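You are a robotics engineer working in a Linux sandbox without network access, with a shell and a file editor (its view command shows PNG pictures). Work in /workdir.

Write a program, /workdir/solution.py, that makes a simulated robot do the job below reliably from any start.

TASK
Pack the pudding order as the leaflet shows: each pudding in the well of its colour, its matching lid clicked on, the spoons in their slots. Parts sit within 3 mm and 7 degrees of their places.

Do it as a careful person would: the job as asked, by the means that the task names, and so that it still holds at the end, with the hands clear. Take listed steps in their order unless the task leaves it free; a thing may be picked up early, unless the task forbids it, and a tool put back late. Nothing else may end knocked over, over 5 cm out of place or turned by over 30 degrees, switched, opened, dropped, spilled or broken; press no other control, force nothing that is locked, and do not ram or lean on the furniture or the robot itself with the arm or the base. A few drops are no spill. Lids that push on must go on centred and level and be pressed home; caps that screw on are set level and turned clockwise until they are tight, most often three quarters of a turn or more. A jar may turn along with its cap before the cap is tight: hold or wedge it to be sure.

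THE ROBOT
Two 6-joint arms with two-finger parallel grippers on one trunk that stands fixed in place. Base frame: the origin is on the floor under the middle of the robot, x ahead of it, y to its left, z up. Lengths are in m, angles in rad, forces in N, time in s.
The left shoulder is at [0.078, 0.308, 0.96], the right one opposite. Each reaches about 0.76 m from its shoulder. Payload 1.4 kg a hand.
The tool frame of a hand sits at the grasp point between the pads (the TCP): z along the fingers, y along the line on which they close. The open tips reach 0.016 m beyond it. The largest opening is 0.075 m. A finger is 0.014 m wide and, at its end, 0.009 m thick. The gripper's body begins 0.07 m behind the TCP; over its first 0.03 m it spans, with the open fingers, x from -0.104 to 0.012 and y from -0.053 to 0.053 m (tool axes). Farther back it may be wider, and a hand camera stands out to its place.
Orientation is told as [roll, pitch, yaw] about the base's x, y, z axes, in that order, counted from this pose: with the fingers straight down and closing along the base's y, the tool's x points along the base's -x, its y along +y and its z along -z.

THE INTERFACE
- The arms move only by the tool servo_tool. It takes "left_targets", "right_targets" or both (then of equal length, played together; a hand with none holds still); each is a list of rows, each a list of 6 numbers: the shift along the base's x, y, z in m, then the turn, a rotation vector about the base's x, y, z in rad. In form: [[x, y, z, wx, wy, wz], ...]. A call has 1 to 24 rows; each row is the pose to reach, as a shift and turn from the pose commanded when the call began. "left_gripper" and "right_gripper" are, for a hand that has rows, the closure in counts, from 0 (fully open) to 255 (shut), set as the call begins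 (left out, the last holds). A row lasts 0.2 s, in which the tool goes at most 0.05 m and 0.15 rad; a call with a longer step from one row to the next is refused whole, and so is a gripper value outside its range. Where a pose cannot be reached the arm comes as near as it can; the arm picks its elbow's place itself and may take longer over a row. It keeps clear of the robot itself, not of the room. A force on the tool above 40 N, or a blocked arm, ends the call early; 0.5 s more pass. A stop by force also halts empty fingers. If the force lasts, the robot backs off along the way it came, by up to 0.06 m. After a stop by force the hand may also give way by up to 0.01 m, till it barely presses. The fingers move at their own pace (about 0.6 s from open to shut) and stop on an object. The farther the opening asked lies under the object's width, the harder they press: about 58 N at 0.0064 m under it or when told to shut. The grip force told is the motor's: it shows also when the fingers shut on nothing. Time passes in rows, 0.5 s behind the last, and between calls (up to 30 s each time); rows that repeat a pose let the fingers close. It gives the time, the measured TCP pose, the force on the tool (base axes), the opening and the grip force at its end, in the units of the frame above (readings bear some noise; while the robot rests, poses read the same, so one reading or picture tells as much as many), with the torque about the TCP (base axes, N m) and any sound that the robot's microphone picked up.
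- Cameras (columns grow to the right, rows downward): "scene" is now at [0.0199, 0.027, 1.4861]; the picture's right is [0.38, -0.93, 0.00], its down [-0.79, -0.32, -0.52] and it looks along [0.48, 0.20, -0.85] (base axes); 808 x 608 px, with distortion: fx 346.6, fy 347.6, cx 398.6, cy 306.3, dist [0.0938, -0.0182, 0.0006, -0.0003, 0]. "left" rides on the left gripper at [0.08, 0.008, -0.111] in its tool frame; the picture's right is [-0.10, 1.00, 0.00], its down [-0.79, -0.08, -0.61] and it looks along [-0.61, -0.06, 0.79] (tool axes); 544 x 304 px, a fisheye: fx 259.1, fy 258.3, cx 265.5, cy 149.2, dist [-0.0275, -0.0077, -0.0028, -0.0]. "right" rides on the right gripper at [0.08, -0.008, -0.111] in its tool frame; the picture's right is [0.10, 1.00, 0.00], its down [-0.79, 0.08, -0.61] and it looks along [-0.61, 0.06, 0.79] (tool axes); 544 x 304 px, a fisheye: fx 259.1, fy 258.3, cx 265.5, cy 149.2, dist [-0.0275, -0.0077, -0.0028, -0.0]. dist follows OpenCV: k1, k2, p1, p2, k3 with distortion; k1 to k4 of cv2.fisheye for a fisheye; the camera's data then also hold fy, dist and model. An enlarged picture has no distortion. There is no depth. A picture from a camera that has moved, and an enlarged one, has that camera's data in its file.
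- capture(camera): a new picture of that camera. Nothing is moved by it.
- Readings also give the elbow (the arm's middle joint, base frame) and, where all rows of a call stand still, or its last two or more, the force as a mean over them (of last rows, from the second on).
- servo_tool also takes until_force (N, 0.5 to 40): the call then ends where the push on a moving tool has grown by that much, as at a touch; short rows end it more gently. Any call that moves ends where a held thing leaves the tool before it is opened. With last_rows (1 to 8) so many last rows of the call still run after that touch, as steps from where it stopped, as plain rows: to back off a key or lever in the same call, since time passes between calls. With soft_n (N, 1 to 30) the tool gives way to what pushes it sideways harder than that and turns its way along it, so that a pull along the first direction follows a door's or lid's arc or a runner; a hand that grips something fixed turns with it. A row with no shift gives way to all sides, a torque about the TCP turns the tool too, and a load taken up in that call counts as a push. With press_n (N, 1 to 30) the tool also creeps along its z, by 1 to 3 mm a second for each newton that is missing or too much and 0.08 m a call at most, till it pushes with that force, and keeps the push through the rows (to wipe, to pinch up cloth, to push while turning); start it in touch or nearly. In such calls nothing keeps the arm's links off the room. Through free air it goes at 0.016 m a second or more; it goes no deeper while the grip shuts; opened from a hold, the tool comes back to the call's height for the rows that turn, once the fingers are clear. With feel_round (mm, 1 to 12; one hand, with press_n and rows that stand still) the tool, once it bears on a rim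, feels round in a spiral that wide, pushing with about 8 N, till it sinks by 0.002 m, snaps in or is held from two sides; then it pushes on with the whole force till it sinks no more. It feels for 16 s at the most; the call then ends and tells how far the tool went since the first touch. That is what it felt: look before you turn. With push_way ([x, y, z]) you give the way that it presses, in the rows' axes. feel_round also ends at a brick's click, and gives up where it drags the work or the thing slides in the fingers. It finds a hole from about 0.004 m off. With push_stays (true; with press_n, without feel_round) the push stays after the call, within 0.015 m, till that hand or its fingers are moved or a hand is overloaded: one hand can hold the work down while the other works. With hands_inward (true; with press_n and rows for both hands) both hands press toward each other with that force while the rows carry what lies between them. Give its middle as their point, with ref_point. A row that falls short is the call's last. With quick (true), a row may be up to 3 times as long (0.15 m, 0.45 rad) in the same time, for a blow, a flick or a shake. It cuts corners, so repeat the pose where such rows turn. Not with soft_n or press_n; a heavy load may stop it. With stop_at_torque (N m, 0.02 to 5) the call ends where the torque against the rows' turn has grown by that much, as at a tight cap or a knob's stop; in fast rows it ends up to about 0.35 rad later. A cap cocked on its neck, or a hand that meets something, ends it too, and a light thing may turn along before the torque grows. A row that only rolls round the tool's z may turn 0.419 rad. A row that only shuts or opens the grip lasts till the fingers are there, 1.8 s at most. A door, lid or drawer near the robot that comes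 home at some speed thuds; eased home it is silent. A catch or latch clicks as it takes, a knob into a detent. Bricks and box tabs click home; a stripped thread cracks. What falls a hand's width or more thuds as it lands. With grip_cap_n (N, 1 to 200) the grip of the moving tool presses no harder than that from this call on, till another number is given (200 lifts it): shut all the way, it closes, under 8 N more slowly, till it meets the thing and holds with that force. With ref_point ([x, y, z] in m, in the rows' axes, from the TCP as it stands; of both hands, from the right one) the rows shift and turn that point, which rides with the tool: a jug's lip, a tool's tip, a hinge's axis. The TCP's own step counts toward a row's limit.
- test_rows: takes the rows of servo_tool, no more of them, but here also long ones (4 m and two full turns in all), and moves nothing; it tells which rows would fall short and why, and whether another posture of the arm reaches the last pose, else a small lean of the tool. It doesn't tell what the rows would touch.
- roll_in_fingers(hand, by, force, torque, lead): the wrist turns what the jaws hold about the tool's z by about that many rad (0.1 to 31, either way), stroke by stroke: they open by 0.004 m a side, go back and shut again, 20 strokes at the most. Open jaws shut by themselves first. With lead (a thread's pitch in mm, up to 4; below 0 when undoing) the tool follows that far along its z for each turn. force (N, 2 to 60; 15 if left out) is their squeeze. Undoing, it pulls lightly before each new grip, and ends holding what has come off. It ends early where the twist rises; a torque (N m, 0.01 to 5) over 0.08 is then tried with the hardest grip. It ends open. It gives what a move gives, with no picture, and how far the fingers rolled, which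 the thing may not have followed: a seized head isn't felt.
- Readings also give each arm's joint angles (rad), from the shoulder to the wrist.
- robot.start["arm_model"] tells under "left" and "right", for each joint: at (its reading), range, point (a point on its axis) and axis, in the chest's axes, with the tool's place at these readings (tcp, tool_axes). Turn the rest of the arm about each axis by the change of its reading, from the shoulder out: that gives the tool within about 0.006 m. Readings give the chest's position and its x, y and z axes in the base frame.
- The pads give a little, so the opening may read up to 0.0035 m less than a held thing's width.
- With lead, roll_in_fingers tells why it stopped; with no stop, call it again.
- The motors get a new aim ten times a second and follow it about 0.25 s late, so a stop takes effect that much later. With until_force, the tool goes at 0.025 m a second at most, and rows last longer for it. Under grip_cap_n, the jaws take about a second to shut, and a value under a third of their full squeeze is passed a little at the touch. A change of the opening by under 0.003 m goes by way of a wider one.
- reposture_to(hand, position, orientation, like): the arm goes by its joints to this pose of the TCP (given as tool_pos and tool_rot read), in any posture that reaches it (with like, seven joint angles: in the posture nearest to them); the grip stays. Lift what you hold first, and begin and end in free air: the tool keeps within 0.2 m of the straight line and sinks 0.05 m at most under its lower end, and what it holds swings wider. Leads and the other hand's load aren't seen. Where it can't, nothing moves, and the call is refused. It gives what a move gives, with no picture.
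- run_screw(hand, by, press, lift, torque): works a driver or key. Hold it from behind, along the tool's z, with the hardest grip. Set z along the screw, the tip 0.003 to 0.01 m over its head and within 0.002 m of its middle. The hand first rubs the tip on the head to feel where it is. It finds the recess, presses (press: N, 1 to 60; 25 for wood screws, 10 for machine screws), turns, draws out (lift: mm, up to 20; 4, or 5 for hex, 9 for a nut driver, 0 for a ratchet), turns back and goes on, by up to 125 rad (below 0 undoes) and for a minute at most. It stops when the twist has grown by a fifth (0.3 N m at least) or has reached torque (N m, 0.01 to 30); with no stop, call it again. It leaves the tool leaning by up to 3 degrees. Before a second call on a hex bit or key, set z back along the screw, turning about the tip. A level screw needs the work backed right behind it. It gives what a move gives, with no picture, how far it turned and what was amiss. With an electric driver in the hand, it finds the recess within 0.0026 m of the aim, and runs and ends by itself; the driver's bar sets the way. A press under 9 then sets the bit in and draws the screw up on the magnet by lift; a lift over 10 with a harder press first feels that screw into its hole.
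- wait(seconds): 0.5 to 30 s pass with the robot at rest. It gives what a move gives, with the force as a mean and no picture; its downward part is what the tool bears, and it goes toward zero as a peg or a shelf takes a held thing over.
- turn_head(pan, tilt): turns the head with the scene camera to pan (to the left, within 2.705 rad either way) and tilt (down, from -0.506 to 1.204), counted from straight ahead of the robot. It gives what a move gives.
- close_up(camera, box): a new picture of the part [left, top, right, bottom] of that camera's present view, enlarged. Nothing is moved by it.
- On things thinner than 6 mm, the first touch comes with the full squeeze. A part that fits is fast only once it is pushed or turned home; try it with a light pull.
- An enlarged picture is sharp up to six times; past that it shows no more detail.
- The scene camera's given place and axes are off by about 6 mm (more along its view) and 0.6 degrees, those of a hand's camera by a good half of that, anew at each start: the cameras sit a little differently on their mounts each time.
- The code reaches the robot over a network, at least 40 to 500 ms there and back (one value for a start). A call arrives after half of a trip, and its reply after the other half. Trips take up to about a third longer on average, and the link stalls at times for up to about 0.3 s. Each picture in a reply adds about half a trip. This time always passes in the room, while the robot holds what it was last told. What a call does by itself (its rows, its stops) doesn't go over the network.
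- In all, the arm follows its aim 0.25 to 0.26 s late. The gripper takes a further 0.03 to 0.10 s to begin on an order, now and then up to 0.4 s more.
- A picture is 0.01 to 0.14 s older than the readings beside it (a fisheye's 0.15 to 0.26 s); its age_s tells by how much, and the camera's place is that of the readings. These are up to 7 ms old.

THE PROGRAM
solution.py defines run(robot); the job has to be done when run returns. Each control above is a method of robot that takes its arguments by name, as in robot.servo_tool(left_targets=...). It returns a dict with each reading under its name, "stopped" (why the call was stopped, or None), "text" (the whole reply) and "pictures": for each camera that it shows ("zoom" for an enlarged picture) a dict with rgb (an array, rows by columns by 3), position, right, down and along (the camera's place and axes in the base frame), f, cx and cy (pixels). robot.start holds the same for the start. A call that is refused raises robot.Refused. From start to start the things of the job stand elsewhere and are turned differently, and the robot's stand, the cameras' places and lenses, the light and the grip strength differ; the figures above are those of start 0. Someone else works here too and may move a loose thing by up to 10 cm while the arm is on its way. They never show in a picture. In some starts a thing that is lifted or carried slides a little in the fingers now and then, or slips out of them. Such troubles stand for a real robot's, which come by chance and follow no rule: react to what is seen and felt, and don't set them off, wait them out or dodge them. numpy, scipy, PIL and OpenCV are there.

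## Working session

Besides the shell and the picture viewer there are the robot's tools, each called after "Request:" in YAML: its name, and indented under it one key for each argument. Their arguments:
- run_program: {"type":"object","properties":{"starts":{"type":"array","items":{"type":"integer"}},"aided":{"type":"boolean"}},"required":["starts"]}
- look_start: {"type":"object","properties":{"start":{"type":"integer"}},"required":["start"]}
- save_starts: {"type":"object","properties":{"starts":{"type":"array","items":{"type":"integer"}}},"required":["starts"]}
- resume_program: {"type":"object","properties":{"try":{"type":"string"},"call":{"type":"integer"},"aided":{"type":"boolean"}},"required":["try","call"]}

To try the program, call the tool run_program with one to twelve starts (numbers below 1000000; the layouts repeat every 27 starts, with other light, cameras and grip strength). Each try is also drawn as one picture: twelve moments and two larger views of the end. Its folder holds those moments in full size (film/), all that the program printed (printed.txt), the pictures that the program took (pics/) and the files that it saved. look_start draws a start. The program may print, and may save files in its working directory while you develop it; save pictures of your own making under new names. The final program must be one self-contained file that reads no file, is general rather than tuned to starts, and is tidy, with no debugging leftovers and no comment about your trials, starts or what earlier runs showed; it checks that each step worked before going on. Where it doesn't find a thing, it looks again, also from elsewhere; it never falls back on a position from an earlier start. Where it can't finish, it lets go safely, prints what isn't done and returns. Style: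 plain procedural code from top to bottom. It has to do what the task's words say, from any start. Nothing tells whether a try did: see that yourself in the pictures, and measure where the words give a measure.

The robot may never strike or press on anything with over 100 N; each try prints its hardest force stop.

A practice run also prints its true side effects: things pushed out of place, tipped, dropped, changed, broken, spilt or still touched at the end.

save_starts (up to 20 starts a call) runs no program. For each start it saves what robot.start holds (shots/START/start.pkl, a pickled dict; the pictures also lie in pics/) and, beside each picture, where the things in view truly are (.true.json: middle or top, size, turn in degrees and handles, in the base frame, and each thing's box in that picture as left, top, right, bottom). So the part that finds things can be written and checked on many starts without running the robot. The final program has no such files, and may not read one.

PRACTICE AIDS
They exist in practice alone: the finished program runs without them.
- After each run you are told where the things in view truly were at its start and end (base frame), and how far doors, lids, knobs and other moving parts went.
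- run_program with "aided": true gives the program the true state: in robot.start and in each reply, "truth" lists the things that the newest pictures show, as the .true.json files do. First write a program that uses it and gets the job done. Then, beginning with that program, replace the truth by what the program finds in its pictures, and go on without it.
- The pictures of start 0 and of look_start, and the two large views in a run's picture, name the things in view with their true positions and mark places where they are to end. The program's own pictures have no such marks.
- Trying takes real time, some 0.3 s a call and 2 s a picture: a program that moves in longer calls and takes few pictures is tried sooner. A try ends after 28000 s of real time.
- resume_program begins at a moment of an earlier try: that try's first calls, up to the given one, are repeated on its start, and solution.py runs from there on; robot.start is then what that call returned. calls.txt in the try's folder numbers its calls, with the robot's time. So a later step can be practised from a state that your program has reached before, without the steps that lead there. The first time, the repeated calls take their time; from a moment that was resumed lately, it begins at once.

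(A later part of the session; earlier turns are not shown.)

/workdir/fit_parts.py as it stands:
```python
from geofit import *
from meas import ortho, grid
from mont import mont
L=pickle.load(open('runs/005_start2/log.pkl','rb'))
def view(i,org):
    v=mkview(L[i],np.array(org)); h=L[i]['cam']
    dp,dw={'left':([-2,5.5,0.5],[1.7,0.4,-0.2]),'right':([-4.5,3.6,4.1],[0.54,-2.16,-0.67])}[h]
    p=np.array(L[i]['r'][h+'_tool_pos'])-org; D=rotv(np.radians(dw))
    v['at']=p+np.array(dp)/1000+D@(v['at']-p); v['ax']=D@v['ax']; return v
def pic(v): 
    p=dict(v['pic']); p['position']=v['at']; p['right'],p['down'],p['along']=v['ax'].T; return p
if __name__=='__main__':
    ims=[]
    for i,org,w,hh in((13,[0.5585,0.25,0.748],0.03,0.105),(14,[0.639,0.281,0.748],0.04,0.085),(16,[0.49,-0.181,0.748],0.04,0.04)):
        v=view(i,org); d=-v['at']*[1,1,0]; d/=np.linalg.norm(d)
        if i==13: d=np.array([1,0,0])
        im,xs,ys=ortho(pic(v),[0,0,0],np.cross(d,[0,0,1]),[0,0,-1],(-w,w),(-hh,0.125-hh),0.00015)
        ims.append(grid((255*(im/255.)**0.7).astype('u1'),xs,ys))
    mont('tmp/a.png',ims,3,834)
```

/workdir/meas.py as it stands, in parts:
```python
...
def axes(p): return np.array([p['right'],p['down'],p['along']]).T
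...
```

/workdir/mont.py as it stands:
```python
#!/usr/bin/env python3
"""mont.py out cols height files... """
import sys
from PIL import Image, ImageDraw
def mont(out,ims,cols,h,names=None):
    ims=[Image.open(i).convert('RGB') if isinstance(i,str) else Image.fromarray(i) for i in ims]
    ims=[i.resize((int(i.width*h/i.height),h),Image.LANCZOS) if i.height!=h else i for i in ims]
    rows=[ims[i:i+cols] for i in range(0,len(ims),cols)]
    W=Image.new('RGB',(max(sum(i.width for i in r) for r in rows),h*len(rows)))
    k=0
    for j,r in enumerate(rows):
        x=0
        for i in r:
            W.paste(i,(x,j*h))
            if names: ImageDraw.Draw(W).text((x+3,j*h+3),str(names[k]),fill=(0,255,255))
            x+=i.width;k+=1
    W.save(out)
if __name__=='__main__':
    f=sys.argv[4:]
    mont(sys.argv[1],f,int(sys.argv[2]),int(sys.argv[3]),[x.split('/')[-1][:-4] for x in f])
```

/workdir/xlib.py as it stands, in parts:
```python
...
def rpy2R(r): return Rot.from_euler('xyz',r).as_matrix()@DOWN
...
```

```bash
cd /workdir; cat fit_carrier.py; cat fit_parts2.py; cat meas.py; cat shots/0/pics/000_scene.true.json | head -c 3000; cat shots/0/pics/000_scene.json; cat shots/0/pics/000_left.json
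```

```text
from geofit import *
from mont import mont
L=pickle.load(open('runs/005_start2/log.pkl','rb'))
g0=dict(wy=0.046,wb=0.0255,wf=-0.0625,hz=0.0275,hi=0.025,ro=0.030,ri=0.0245,rd=0.018,iz=0.031,zd=0.004,sx=0.088,sz=0.032,s1=0.02,s2=0.06,ox=0.0065,oy=0.0095,ix=0.0037,iy=0.0067,px=0.1025,px2=0.1025,py=0.09,pz=0.003,rb=0.033)
COL=[(-.5,.5,-.1),(.7,.3,-1),(.6,-.6,.3),(-.4,-.7,-.6)]
def model(g,at):
    M=[]
    for (x,y),w in zip([(g['wb'],g['wy']),(g['wb'],-g['wy']),(g['wf'],g['wy']),(g['wf'],-g['wy'])],COL):
        M+=[ring((x,y,g['hz']),g['ro'],48),ring((x,y,g['hi']),g['ri'],48,-1),ring((x,y,g['zd']),g['rd'],24,1,w)]
    for y in(g['s1'],g['s2'],-g['s1'],-g['s2']):
        M+=[rect((g['sx'],y,g['sz']),g['ox'],g['oy'],0.004,3,6),rect((g['sx'],y,g['iz']),g['ix'],g['iy'],0.0015,3,6,-1)]
    M.append(rect(((g['px']-g['px2'])/2,0,g['pz']),(g['px']+g['px2'])/2,g['py'],0.014,30,30,1,(0,0,0)))
    M=np.vstack(M); return M
def solid(g,Q):
    x,y,z=Q[...,0],np.abs(Q[...,1]),Q[...,2]
    r=np.minimum(np.hypot(x-g['wb'],y-g['wy']),np.hypot(x-g['wf'],y-g['wy']))
    s=(r>g['ri']+np.maximum(0,z-g['hi']))&(r<g['ro']+(g['hz']-z)*0.13)&(z<g['hz'])
    s|=(np.abs(x-g['sx'])<g['ox'])&(np.minimum(np.abs(y-g['s1']),np.abs(y-g['s2']))<g['oy'])&(z<g['sz'])
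    s|=(z<0.009)&(((np.abs(y-0.097)<0.006)&(np.abs(x)<0.064))|((np.abs(np.abs(x)-0.109)<0.006)&(y<0.052)))
    return s
org=np.array([0.43,0.01,0.748])
V=[mkview(L[i],org) for i in(0,5,6,7,8,9,10,11,18)]
for v in V: print(shift_search(v,model(g0,None),np.array([0.03,0,0.025]),lambda Q:solid(g0,Q)))
for v in V: bundle([v],model,g0,list(g0),solid,reaches=(8,6,4))
g=bundle(V,model,g0,['wy','sz','wb'],solid,reaches=(6,5,4,3,2.5,2.5,2.5))
print({k:round(float(v)*1000,2) for k,v in g.items()}); report(V,org)
mont('tmp/a.png',[V[i]['draw'] for i in(4,7)],2,800)
pickle.dump(V,open('tmp/V.pkl','wb'))
from fit_parts import *
def near(M,at,sgn=1):  # zero-out hidden samples by moving them away
    d=at-M[:,:3]; o=M[:,:3]*[1,1,0]; vis=sgn*(d*o).sum(1)/np.linalg.norm(d[:,:2],axis=1)/np.linalg.norm(o,axis=1)>0.15
    M=M.copy(); M[~vis,:3]+=[0,0,50]; return M
def sil(at,r0,z0,r1,z1,n,w=(0,0,0)):
    out=[]; D=np.hypot(*at[:2]); az=np.arctan2(at[1],at[0]); k=(r1-r0)/(z1-z0)
    a=np.arccos(np.clip((r0+k*(at[2]-z0))/D,-1,1))
    for s in(1,-1):
        o=np.array([np.cos(az+s*a),np.sin(az+s*a),0]); out.append(seg(r0*o+[0,0,z0],r1*o+[0,0,z1],n,o,w))
    return np.vstack(out)
Z=(0,0,0)
def cup(g,at):
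    r=lambda z:g['r0']+(g['r1']-g['r0'])*z/0.056
    return np.vstack([near(ring((0,0,.06),g['rt'],60,1,Z),at,-1),near(ring((0,0,.06),g['ri'],60,1,Z),at),near(ring((0,0,g['zr']),g['rr'],60,1,Z),at),
      near(ring((0,0,g['zp']),g['rp'],60,1,Z),at,-1),near(ring((0,0,g['b1']),r(g['b1']),60,1,Z),at),near(ring((0,0,g['b0']),r(g['b0']),60,1,Z),at),near(ring((0,0,g['z0']),g['r0'],60,1,Z),at),sil(at,r(.02),.02,r(.052),.052,10)])
def lid(g,at):
    return np.vstack([near(ring((0,0,.014),g['rt'],60,1,Z),at,-1),near(ring((0,0,g['zc']),g['rc'],60,1,Z),at),near(ring((0,0,g['z0']),g['r0'],60,1,Z),at),sil(at,g['r0'],0.001,g['rc'],0.011,4)])
def spoon(g,at):
    a=np.linspace(-0.9,np.pi+0.9,50); o=np.c_[0*a,np.cos(a)/g['by'],np.sin(a)/g['bz']]; P=np.c_[0*a,g['by']*np.cos(a),0.095-g['bz']+g['bz']*np.sin(a)]
    T=np.c_[0*a,-g['by']*np.sin(a),g['bz']*np.cos(a)]; T/=np.linalg.norm(T,axis=1,keepdims=True); o/=np.linalg.norm(o,axis=1,keepdims=True)
    M=np.vstack([np.c_[P,T,o,0*P]]+[seg((0,s*g['hy'],0.033),(0,s*g['hy'],0.062),12,(0,s,0),Z) for s in(1,-1)])
    M[:,0]=np.where(((at-M[:,:3])*M[:,6:9]).sum(1)>0,1,-1)*0.0015
    S=np.vstack([seg((-g['sx'],-.006,0),(-g['sx'],.006,0),6,(-1,0,0),(-1,-1,-1))]+[seg((g['sx'],s*.005,g['sz']),(g['sx'],s*.008,g['sz']),2,(1,0,0),(-1,-1,-1)) for s in(1,-1)])
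    out=[M,S]
    for s in(1,-1):
        sx=1 if s*at[1]>0.01 else -1; c=np.array([sx*(g['sx']-g['cr']),s*(g['sy']-g['cr']),0]); d=(c-at)*[1,1,0]; d/=np.linalg.norm(d); o=s*np.array([-d[1],d[0],0])
        out.append(seg(c+g['cr']*o+[0,0,.003],c+g['cr']*o+[0,0,.025],8,o,(-1,-1,-1)))
    return np.vstack(out)
ims=[]
for name,model,g0,fixed,vs in(
  ('cup',cup,dict(rt=.027,ri=.0258,zr=.056,rr=.027,zp=.056,rp=.0255,b1=.018,b0=.009,z0=0.0,r0=.0225,r1=.0265),['rt','z0'],[(14,[0.639,0.281,0.748]),(12,[0.639,0.281,0.748]),(13,[0.639,0.281,0.748]),(9,[0.472,0.177,0.748]),(5,[0.472,0.177,0.748])]),
  ('lid',lid,dict(rt=.028,zc=.012,rc=.030,z0=0.,r0=.030),['rc'],[(15,[0.49,-0.181,0.748]),(16,[0.49,-0.181,0.748]),(17,[0.49,-0.181,0.748]),(6,[0.612,0.044,0.748]),(8,[0.612,0.044,0.748])]),
  ('spoon',spoon,dict(by=.011,bz=.016,hy=.0046,sx=.0075,sy=.0105,sz=.028,cr=0.003),['sz','cr'],[(13,[0.56,0.25,0.748]),(12,[0.56,0.25,0.748]),(12,[0.56,0.19,0.748]),(14,[0.56,0.25,0.748]),(17,[0.56,-0.17,0.748])])):
    V=[view(i,np.array(o)) for i,o in vs]
    for v in V:
        M=model(g0,v['at']); shift_search(v,M,np.array([0,0,0.03 if name!='lid' else 0.01]),None,span=60); bundle([v],model,g0,list(g0),reaches=(6,4),pw=(100,30))
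    g=bundle(V,model,g0,fixed,reaches=(5,4,3,2.5,2.5,2.5),pw=(30,20))
    print(name,{k:round(float(v)*1000,2) for k,v in g.items()})
    for v,(i,o) in zip(V,vs):
        report([v],np.array(o)); u=(proj(v['pic'],v['at'],v['ax'],np.array([[0,0,0.04 if name!='lid' else 0.007]]))[0]*2).astype(int); s=int(2*v['pic']['f']*0.05/np.linalg.norm(v['at']))
        ims.append(cv2.getRectSubPix(v['draw'],(2*s,2*s),(float(u[0]),float(u[1]))))
mont('tmp/a.png',ims,5,330)
import numpy as np, pickle, cv2
from xlib import *
def axes(p): return np.array([p['right'],p['down'],p['along']]).T
def ray(p,u,v): return axes(p)@np.array([(u-p['cx'])/p['f'],(v-p['cy'])/p['f'],1])
def ortho(p,org,ex,ey,xr,yr,res):
    xs=np.arange(xr[0],xr[1],res); ys=np.arange(yr[0],yr[1],res)
    P=np.array(org)+xs[None,:,None]*np.array(ex)+ys[:,None,None]*np.array(ey)
    c=(P-p['position'])@axes(p)
    u=(p['f']*c[...,0]/c[...,2]+p['cx']).astype('f4'); v=(p['f']*c[...,1]/c[...,2]+p['cy']).astype('f4')
    im=cv2.remap(p['rgb'],u,v,cv2.INTER_CUBIC)
    return im,xs,ys
def grid(im,xs,ys,step=0.01):
    im=im.copy(); res=xs[1]-xs[0]; ov=im.copy()
    for k in range(int(np.ceil(xs[0]/step)),int(xs[-1]/step)+1):
        i=int(round((k*step-xs[0])/res)); cv2.line(ov,(i,0),(i,len(ys)),(0,255,255) if k else (255,0,0),1); cv2.putText(im,str(int(round(k*step*1000))),(i+1,10),0,0.33,(255,255,0))
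    for k in range(int(np.ceil(ys[0]/step)),int(ys[-1]/step)+1):
        i=int(round((k*step-ys[0])/res)); cv2.line(ov,(0,i),(len(xs),i),(0,255,255) if k else (255,0,0),1); cv2.putText(im,str(int(round(k*step*1000))),(0,i-1),0,0.33,(255,255,0))
    return (0.7*im+0.3*ov).astype('u1')
{"time_s": 0.0, "things": [{"name": "matcha pudding", "centre": [0.218, 0.398, 0.778], "size": [0.054, 0.054, 0.06], "yaw": -42.0, "tilt": 0, "foot_top_z": [0.748, 0.808], "box": [259, 332, 291, 363]}, {"name": "mango pudding", "centre": [0.431, 0.541, 0.778], "size": [0.054, 0.054, 0.06], "yaw": 179.0, "tilt": 0, "foot_top_z": [0.748, 0.808], "box": [260, 247, 287, 273]}, {"name": "berry pudding", "centre": [0.248, 0.527, 0.778], "size": [0.054, 0.054, 0.06], "yaw": -15.0, "tilt": 0, "foot_top_z": [0.748, 0.808], "box": [216, 302, 250, 333]}, {"name": "cocoa pudding", "centre": [0.523, 0.513, 0.778], "size": [0.054, 0.054, 0.06], "yaw": -4.0, "tilt": 0, "foot_top_z": [0.748, 0.808], "box": [289, 222, 313, 252]}, {"name": "birch spoon", "centre": [0.46, 0.45, 0.795], "size": [0.022, 0.003, 0.095], "yaw": -90.0, "tilt": 0, "foot_top_z": [0.748, 0.843], "box": [303, 244, 313, 264]}, {"name": "birch spoon", "centre": [0.46, 0.39, 0.795], "size": [0.022, 0.003, 0.095], "yaw": -90.0, "tilt": 0, "foot_top_z": [0.748, 0.843], "box": [325, 252, 334, 271]}, {"name": "birch spoon", "centre": [0.46, 0.03, 0.795], "size": [0.022, 0.003, 0.095], "yaw": -90.0, "tilt": 0, "foot_top_z": [0.748, 0.843], "box": [466, 300, 478, 318]}, {"name": "birch spoon", "centre": [0.46, -0.03, 0.795], "size": [0.022, 0.003, 0.095], "yaw": -90.0, "tilt": 0, "foot_top_z": [0.748, 0.843], "box": [492, 309, 505, 326]}, {"name": "green pudding lid", "centre": [0.539, 0.149, 0.755], "size": [0.06, 0.06, 0.014], "yaw": -115.0, "tilt":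 0, "foot_top_z": [0.748, 0.762], "box": [419, 270, 443, 292]}, {"name": "yellow pudding lid", "centre": [0.533, -0.044, 0.755], "size": [0.06, 0.06, 0.014], "yaw": -77.0, "tilt": 0, "foot_top_z": [0.748, 0.762], "box": [492, 295, 518, 319]}, {"name": "pink pudding lid", "centre": [0.373, 0.061, 0.755], "size": [0.06, 0.06, 0.014], "yaw": -130.0, "tilt": 0, "foot_top_z": [0.748, 0.762], "box": [430, 334, 456, 360]}, {"name": "brown pudding lid", "centre": [0.33, -0.045, 0.755], "size": [0.06, 0.06, 0.014], "yaw": -92.0, "tilt": 0, "foot_top_z": [0.748, 0.762], "box": [469, 367, 498, 396]}, {"name": "pulp carrier", "centre": [0.33, 0.21, 0.764], "size": [0.18, 0.205, 0.032], "yaw": -90.0, "tilt": 0, "foot_top_z": [0.748, 0.78], "box": [322, 294, 426, 395]}, {"name": "pudding board", "centre": [0.385, 0.21, 0.758], "size": [0.76, 0.42, 0.036], "yaw": -90.0, "tilt": 0, "foot_top_z": [0.74, 0.776], "box": [217, 219, 564, 478]}]}{"position": [0.0199, 0.027, 1.4861], "right": [0.3791, -0.9253, 0.0], "down": [-0.7902, -0.3237, -0.5204], "along": [0.4816, 0.1973, -0.8539], "f": 346.6, "cx": 398.6, "cy": 306.3, "fy": 347.6, "dist": [0.0938, -0.0182, 0.0006, -0.0003, 0], "model": "radial", "age_s": 0.123}{"position": [0.2356, 0.4482, 1.0775], "right": [0.0968, 0.9953, -0.007], "down": [0.7869, -0.0722, 0.6129], "along": [0.6095, -0.0649, -0.7902], "f": 259.1, "cx": 265.5, "cy": 149.2, "fy": 258.3, "dist": [-0.0275, -0.0077, -0.0028, -0.0], "model": "fisheye", "age_s": 0.252}
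```

View /workdir/start0/pics/000_scene.png

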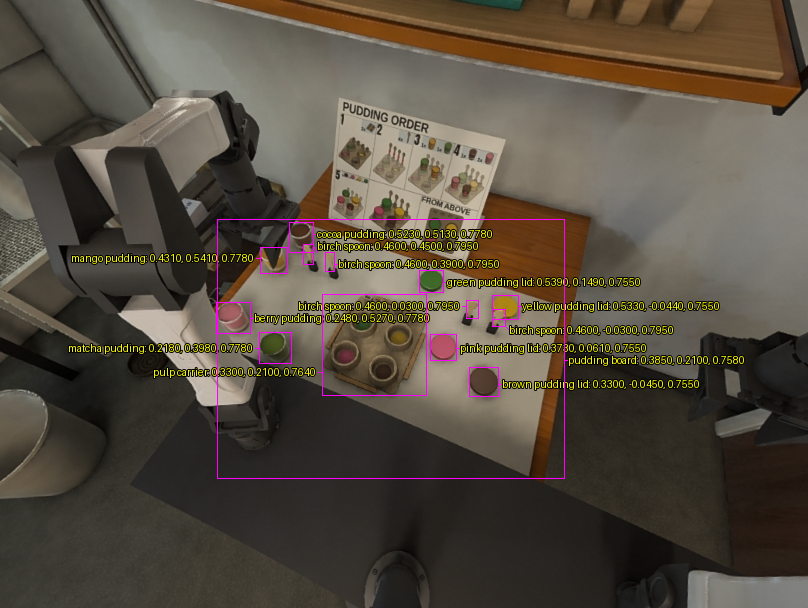

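```bash
cd /workdir; export OMP_NUM_THREADS=1; cat mont.py; python3 -c "
import pickle
from mont import mont
L=pickle.load(open('runs/005_start2/log.pkl','rb'))
for i,l in enumerate(L): print(i,l['cam'],l['box'],l['tag'],round(l['pic']['f']),l['r'].get(l['cam']+'_gripper_width'))
mont('tmp/a.png',[L[i]['pic']['rgb'] for i in (1,2,3,12,14,16)],3,544)
"
```

```text
#!/usr/bin/env python3
"""mont.py out cols height files... """
import sys
from PIL import Image, ImageDraw
def mont(out,ims,cols,h,names=None):
    ims=[Image.open(i).convert('RGB') if isinstance(i,str) else Image.fromarray(i) for i in ims]
    ims=[i.resize((int(i.width*h/i.height),h),Image.LANCZOS) if i.height!=h else i for i in ims]
    rows=[ims[i:i+cols] for i in range(0,len(ims),cols)]
    W=Image.new('RGB',(max(sum(i.width for i in r) for r in rows),h*len(rows)))
    k=0
    for j,r in enumerate(rows):
        x=0
        for i in r:
            W.paste(i,(x,j*h))
            if names: ImageDraw.Draw(W).text((x+3,j*h+3),str(names[k]),fill=(0,255,255))
            x+=i.width;k+=1
    W.save(out)
if __name__=='__main__':
    f=sys.argv[4:]
    mont(sys.argv[1],f,int(sys.argv[2]),int(sys.argv[3]),[x.split('/')[-1][:-4] for x in f])
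0 scene [325, 295, 460, 396] carrier 2055 None
1 scene [150, 150, 500, 420] grip 788 None
2 scene [150, 150, 500, 420] grip 788 None
3 scene [150, 150, 500, 420] grip 788 None
4 scene [150, 150, 500, 420] grip 788 None
5 left [90, 0, 440, 200]  274 0.0749
6 left [165, 70, 365, 200]  641 0.0749
7 left [90, 0, 440, 200]  274 0.0749
8 left [165, 50, 365, 180]  626 0.0749
9 left [90, 0, 440, 200]  274 0.0749
10 left [90, 0, 440, 200]  274 0.0749
11 left [165, 70, 365, 200]  641 0.0749
12 left [150, 0, 380, 160]  487 0.0749
13 left [165, 0, 365, 160]  574 0.0749
14 left [165, 0, 365, 160]  574 0.0749
15 right [165, 20, 365, 180]  598 0.0748
16 right [165, 20, 365, 180]  598 0.0748
17 right [165, 20, 365, 180]  598 0.0748
18 right [90, 0, 440, 200]  274 0.0748
```

View /workdir/tmp/a.png

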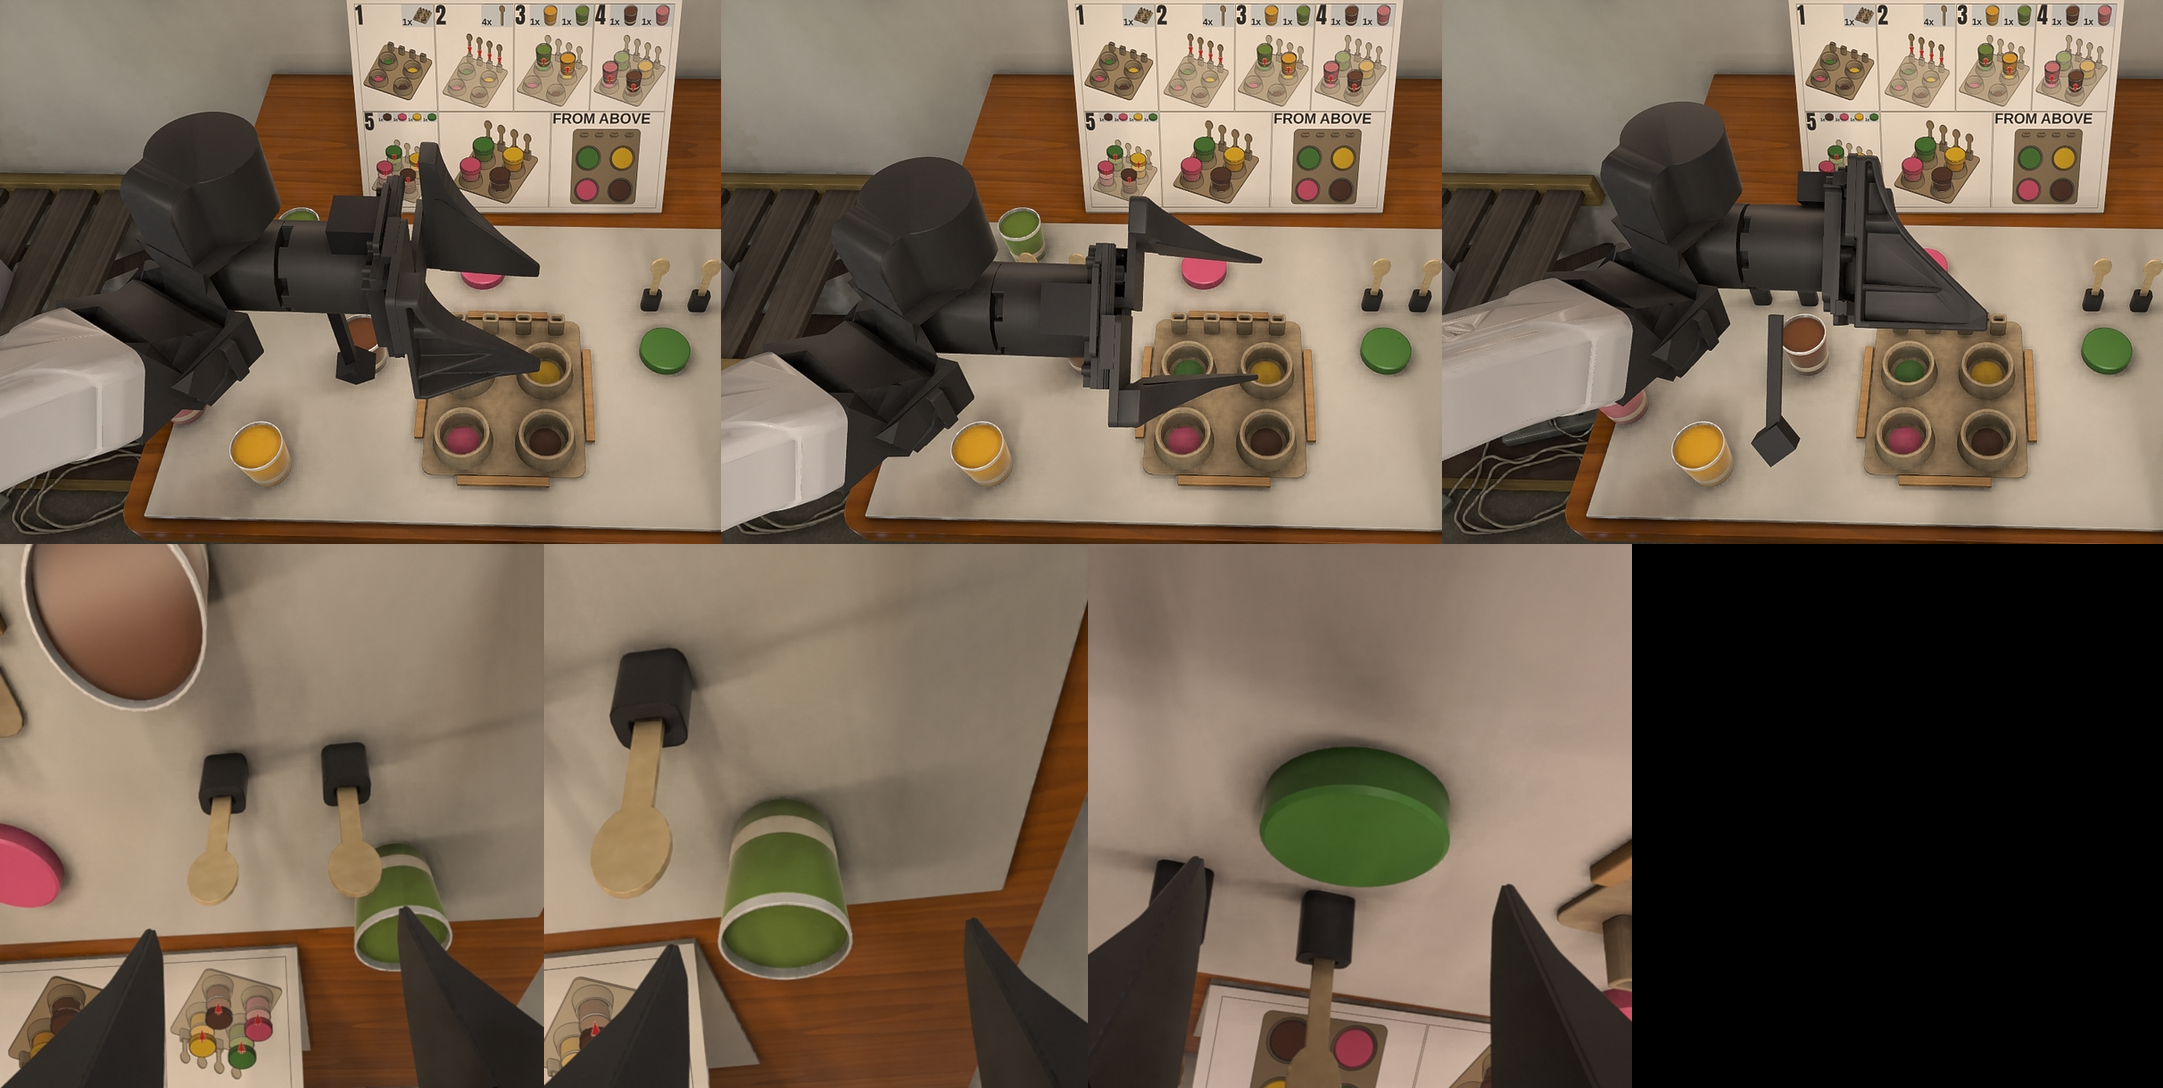

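```bash
cd /workdir; export OMP_NUM_THREADS=1; cat > tmp/fing.py <<'EOF'
import sys; sys.path.insert(0,'.')
from geofit import *
from mont import mont
import json
# nominal apex from all start pictures
res={'left':[], 'right':[]}
for s in range(40):
    st=pickle.load(open(f'shots/{s}/start.pkl','rb'))
    for h in res:
        p=st['pictures'][h]; R=rpy2R(st[h+'_tool_rot']); t=np.array(st[h+'_tool_pos'])
        if s<2: print(h,np.round(R.T@(p['position']-t),4),np.round(R.T@axes(p),3).T.tolist(),p['f'],p['cx'],p['cy'],st[h+'_gripper_width'],[k for k in p])
ims=[cv2.resize(pickle.load(open(f'shots/{s}/start.pkl','rb'))['pictures'][h]['rgb'][100:220,160:380],None,fx=1.5,fy=1.5) for s in range(8) for h in('left','right')]
mont('tmp/a.png',ims,4,180)
L=pickle.load(open('runs/005_start2/log.pkl','rb'))
for i in(13,16):
    l=L[i];p=l['pic'];h=l['cam'];R=rpy2R(l['r'][h+'_tool_rot']); t=np.array(l['r'][h+'_tool_pos']); C=R.T@(p['position']-t); A=R.T@axes(p)
    m=(cv2.GaussianBlur(p['rgb'],(0,0),1).max(2)<75).astype('u1'); m=cv2.morphologyEx(m,cv2.MORPH_OPEN,np.ones((3,3)))
    n,lab,stt,_=cv2.connectedComponentsWithStats(m)
    for k in range(1,n):
        if stt[k,4]<6000: continue
        ys,xs=np.nonzero(lab==k); side=1 if xs.mean()>272 else -1; top=ys.min(); print(h,side,top)
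        for v in top+np.array([1,4,8,14,22,32,45,60,80,100,125]):
            x=xs[ys==v]
            if not len(x): continue
            ui,uo=(x.min()-.5,x.max()+.5) if side>0 else (x.max()+.5,x.min()-.5)
            di=A@[(ui-p['cx'])/p['f'],(v-p['cy'])/p['f'],1]; do=A@[(uo-p['cx'])/p['f'],(v-p['cy'])/p['f'],1]
            print('  ',np.round((C+di*(side*.0375-C[1])/di[1])*1000,1),np.round((C+di*(0.006-C[0])/di[0])*1000,1),np.round((C+do*(0.006-C[0])/do[0])*1000,1))
EOF
python3 tmp/fing.py
```

```text
left [ 0.0799  0.0084 -0.111 ] [[-0.099, 0.995, 0.0], [-0.787, -0.078, -0.612], [-0.609, -0.061, 0.791]] 259.1 265.5 149.2 0.0754 ['position', 'right', 'down', 'along', 'f', 'cx', 'cy', 'fy', 'dist', 'model', 'age_s', 'rgb']
right [ 0.0811 -0.0077 -0.1114] [[0.096, 0.995, -0.001], [-0.787, 0.076, -0.613], [-0.61, 0.06, 0.79]] 259.1 265.5 149.2 0.0748 ['position', 'right', 'down', 'along', 'f', 'cx', 'cy', 'fy', 'dist', 'model', 'age_s', 'rgb']
left [ 0.08    0.0082 -0.1107] [[-0.098, 0.995, -0.0], [-0.789, -0.078, -0.61], [-0.607, -0.06, 0.792]] 259.1 265.5 149.2 0.075 ['position', 'right', 'down', 'along', 'f', 'cx', 'cy', 'fy', 'dist', 'model', 'age_s', 'rgb']
right [ 0.0809 -0.0082 -0.1114] [[0.097, 0.995, -0.003], [-0.788, 0.075, -0.611], [-0.608, 0.061, 0.791]] 259.1 265.5 149.2 0.0749 ['position', 'right', 'down', 'along', 'f', 'cx', 'cy', 'fy', 'dist', 'model', 'age_s', 'rgb']
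left 1 374
   [10.6 37.5  9.9] [ 6.  39.4 17.7] [ 6.  41.6 17.3]
   [ 7.6 37.5 13.7] [ 6.  38.1 16.4] [ 6.  41.7 15.8]
   [ 6.6 37.5 13.4] [ 6.  37.7 14.5] [ 6.  42.2 13.7]
   [ 4.5 37.5 14. ] [ 6.  36.9 11.7] [ 6.  42.5 10.7]
   [ 3.2 37.5 12.4] [ 6.  36.4  8. ] [ 6.  43.3  6.9]
   [ 0.7 37.5 11.7] [ 6.  35.6  3.7] [ 6.  44.2  2.3]
   [-2.5 37.5 10.7] [ 6.  34.5 -1.7] [ 6.  45.2 -3.3]
   [-4.9 37.5  7.6] [ 6.  33.8 -7.5] [ 6.  46.4 -9.2]
   [-8.6 37.5  4. ] [  6.   32.7 -14.6] [  6.   49.5 -16.8]
   [-11.4  37.5  -0.4] [  6.   32.  -21.2] [  6.   52.4 -23.6]
   [-14.7  37.5  -6. ] [  6.   31.2 -28.6] [  6.   51.1 -30.8]
left -1 401
   [  2.7 -37.5  22.1] [  6.  -35.6  16.6] [  6. -38.  17.]
   [  1.2 -37.5  23. ] [  6.  -34.7  15. ] [  6.  -38.3  15.5]
   [  0.  -37.5  22.9] [  6.  -34.1  13. ] [  6.  -38.7  13.7]
   [ -2.1 -37.5  23.1] [  6.  -33.   10.1] [  6.  -39.1  11. ]
   [ -4.6 -37.5  22.9] [  6.  -31.8   6.3] [  6.  -39.8   7.5]
   [ -8.1 -37.5  22.9] [  6.  -30.2   1.8] [  6.  -40.6   3.3]
   [-11.  -37.5  20.7] [  6.  -29.   -3.6] [  6.  -41.5  -1.9]
   [-13.7 -37.5  17.2] [  6.  -28.   -9.4] [  6.  -42.4  -7.5]
   [-17.1 -37.5  12.6] [  6.  -26.7 -16.5] [  6.  -44.8 -14.4]
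   [-21.2 -37.5   8.8] [  6.  -25.3 -23. ] [  6.  -47.9 -20.5]
   [-24.8 -37.5   2.5] [  6.  -24.2 -30.4] [  6.  -50.6 -27.7]
right -1 200
   [ 315.   -37.5 -819.1] [  6.    2.3 110.9] [  6.  -11.2 107. ]
   [ 240.4  -37.5 -590.3] [  6.    6.8 108.9] [  6.  -16.  102.4]
   [ 197.6  -37.5 -458.1] [  6.   11.8 106.1] [  6.  -20.3  97.1]
   [ 172.2  -37.5 -377.4] [  6.   17.1 101.4] [  6.  -24.1  90.1]
   [ 157.7  -37.5 -328.4] [ 6.  21.6 94.7] [  6.  -27.3  81.8]
   [ 148.6  -37.5 -295.4] [ 6.  25.4 86.3] [  6.  -29.1  72.6]
   [ 144.8  -37.5 -275.8] [ 6.  27.3 75.6] [  6.  -29.7  62. ]
   [-44.4 -37.5 163.5] [  6.  -25.2  52.1] [  6.  -27.7  51.5]
right -1 313
   [ 10.2 -37.5  10. ] [  6.  -39.3  17.4] [  6.  -41.4  17. ]
   [  8.  -37.5  12.6] [  6.  -38.3  16.1] [  6.  -48.7  14.2]
   [  6.5 -37.5  13.3] [  6.  -37.7  14.2] [  6.  -48.5  12.3]
   [ -0.3 -37.5  22.3] [  6.  -35.1  11.8] [  6.  -48.    9.6]
   [ -3.  -37.5  22.8] [  6.  -34.2   8.3] [  6.  -47.3   6.2]
   [ -4.2 -37.5  19.9] [  6.  -33.8   4. ] [  6.  -46.4   2. ]
   [ -5.4 -37.5  15.7] [  6.  -33.4  -1.3] [  6.  -45.6  -3.2]
   [ -7.9 -37.5  12.5] [  6.  -32.7  -7. ] [  6.  -46.   -8.9]
   [-10.8 -37.5   8.1] [  6.  -31.9 -14.1] [  6.  -49.1 -16.4]
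   [-11.5 -37.5   1. ] [  6.  -31.7 -20.6] [  6.  -51.6 -23.1]
   [-15.5 -37.5  -3.6] [  6.  -30.7 -27.9] [  6.  -49.1 -30. ]
right 1 341
   [ 2.7 37.5 22.2] [ 6.  35.6 16.5] [ 6.  37.7 16.8]
   [ 1.2 37.5 23.1] [ 6.  34.8 14.9] [ 6.  38.1 15.5]
   [-0.5 37.5 23.8] [ 6.  33.9 12.9] [ 6.  38.3 13.6]
   [-2.  37.5 23.3] [ 6.  33.1 10.1] [ 6. 39. 11.]
   [-5.  37.5 23.9] [ 6.  31.7  6.4] [ 6.  39.4  7.6]
   [-7.8 37.5 23.2] [ 6.  30.5  2.1] [ 6.  40.2  3.5]
   [-10.6  37.5  21. ] [ 6.  29.3 -3.2] [ 6.  41.1 -1.6]
   [-13.7  37.5  18.4] [ 6.  28.1 -8.9] [ 6.  41.9 -7.1]
   [-17.1  37.5  13.9] [  6.   26.9 -15.9] [  6.   44.3 -13.8]
   [-21.   37.5  10.2] [  6.   25.5 -22.3] [  6.   46.9 -19.9]
   [-25.   37.5   4.8] [  6.   24.3 -29.6] [  6.   49.8 -26.9]
```

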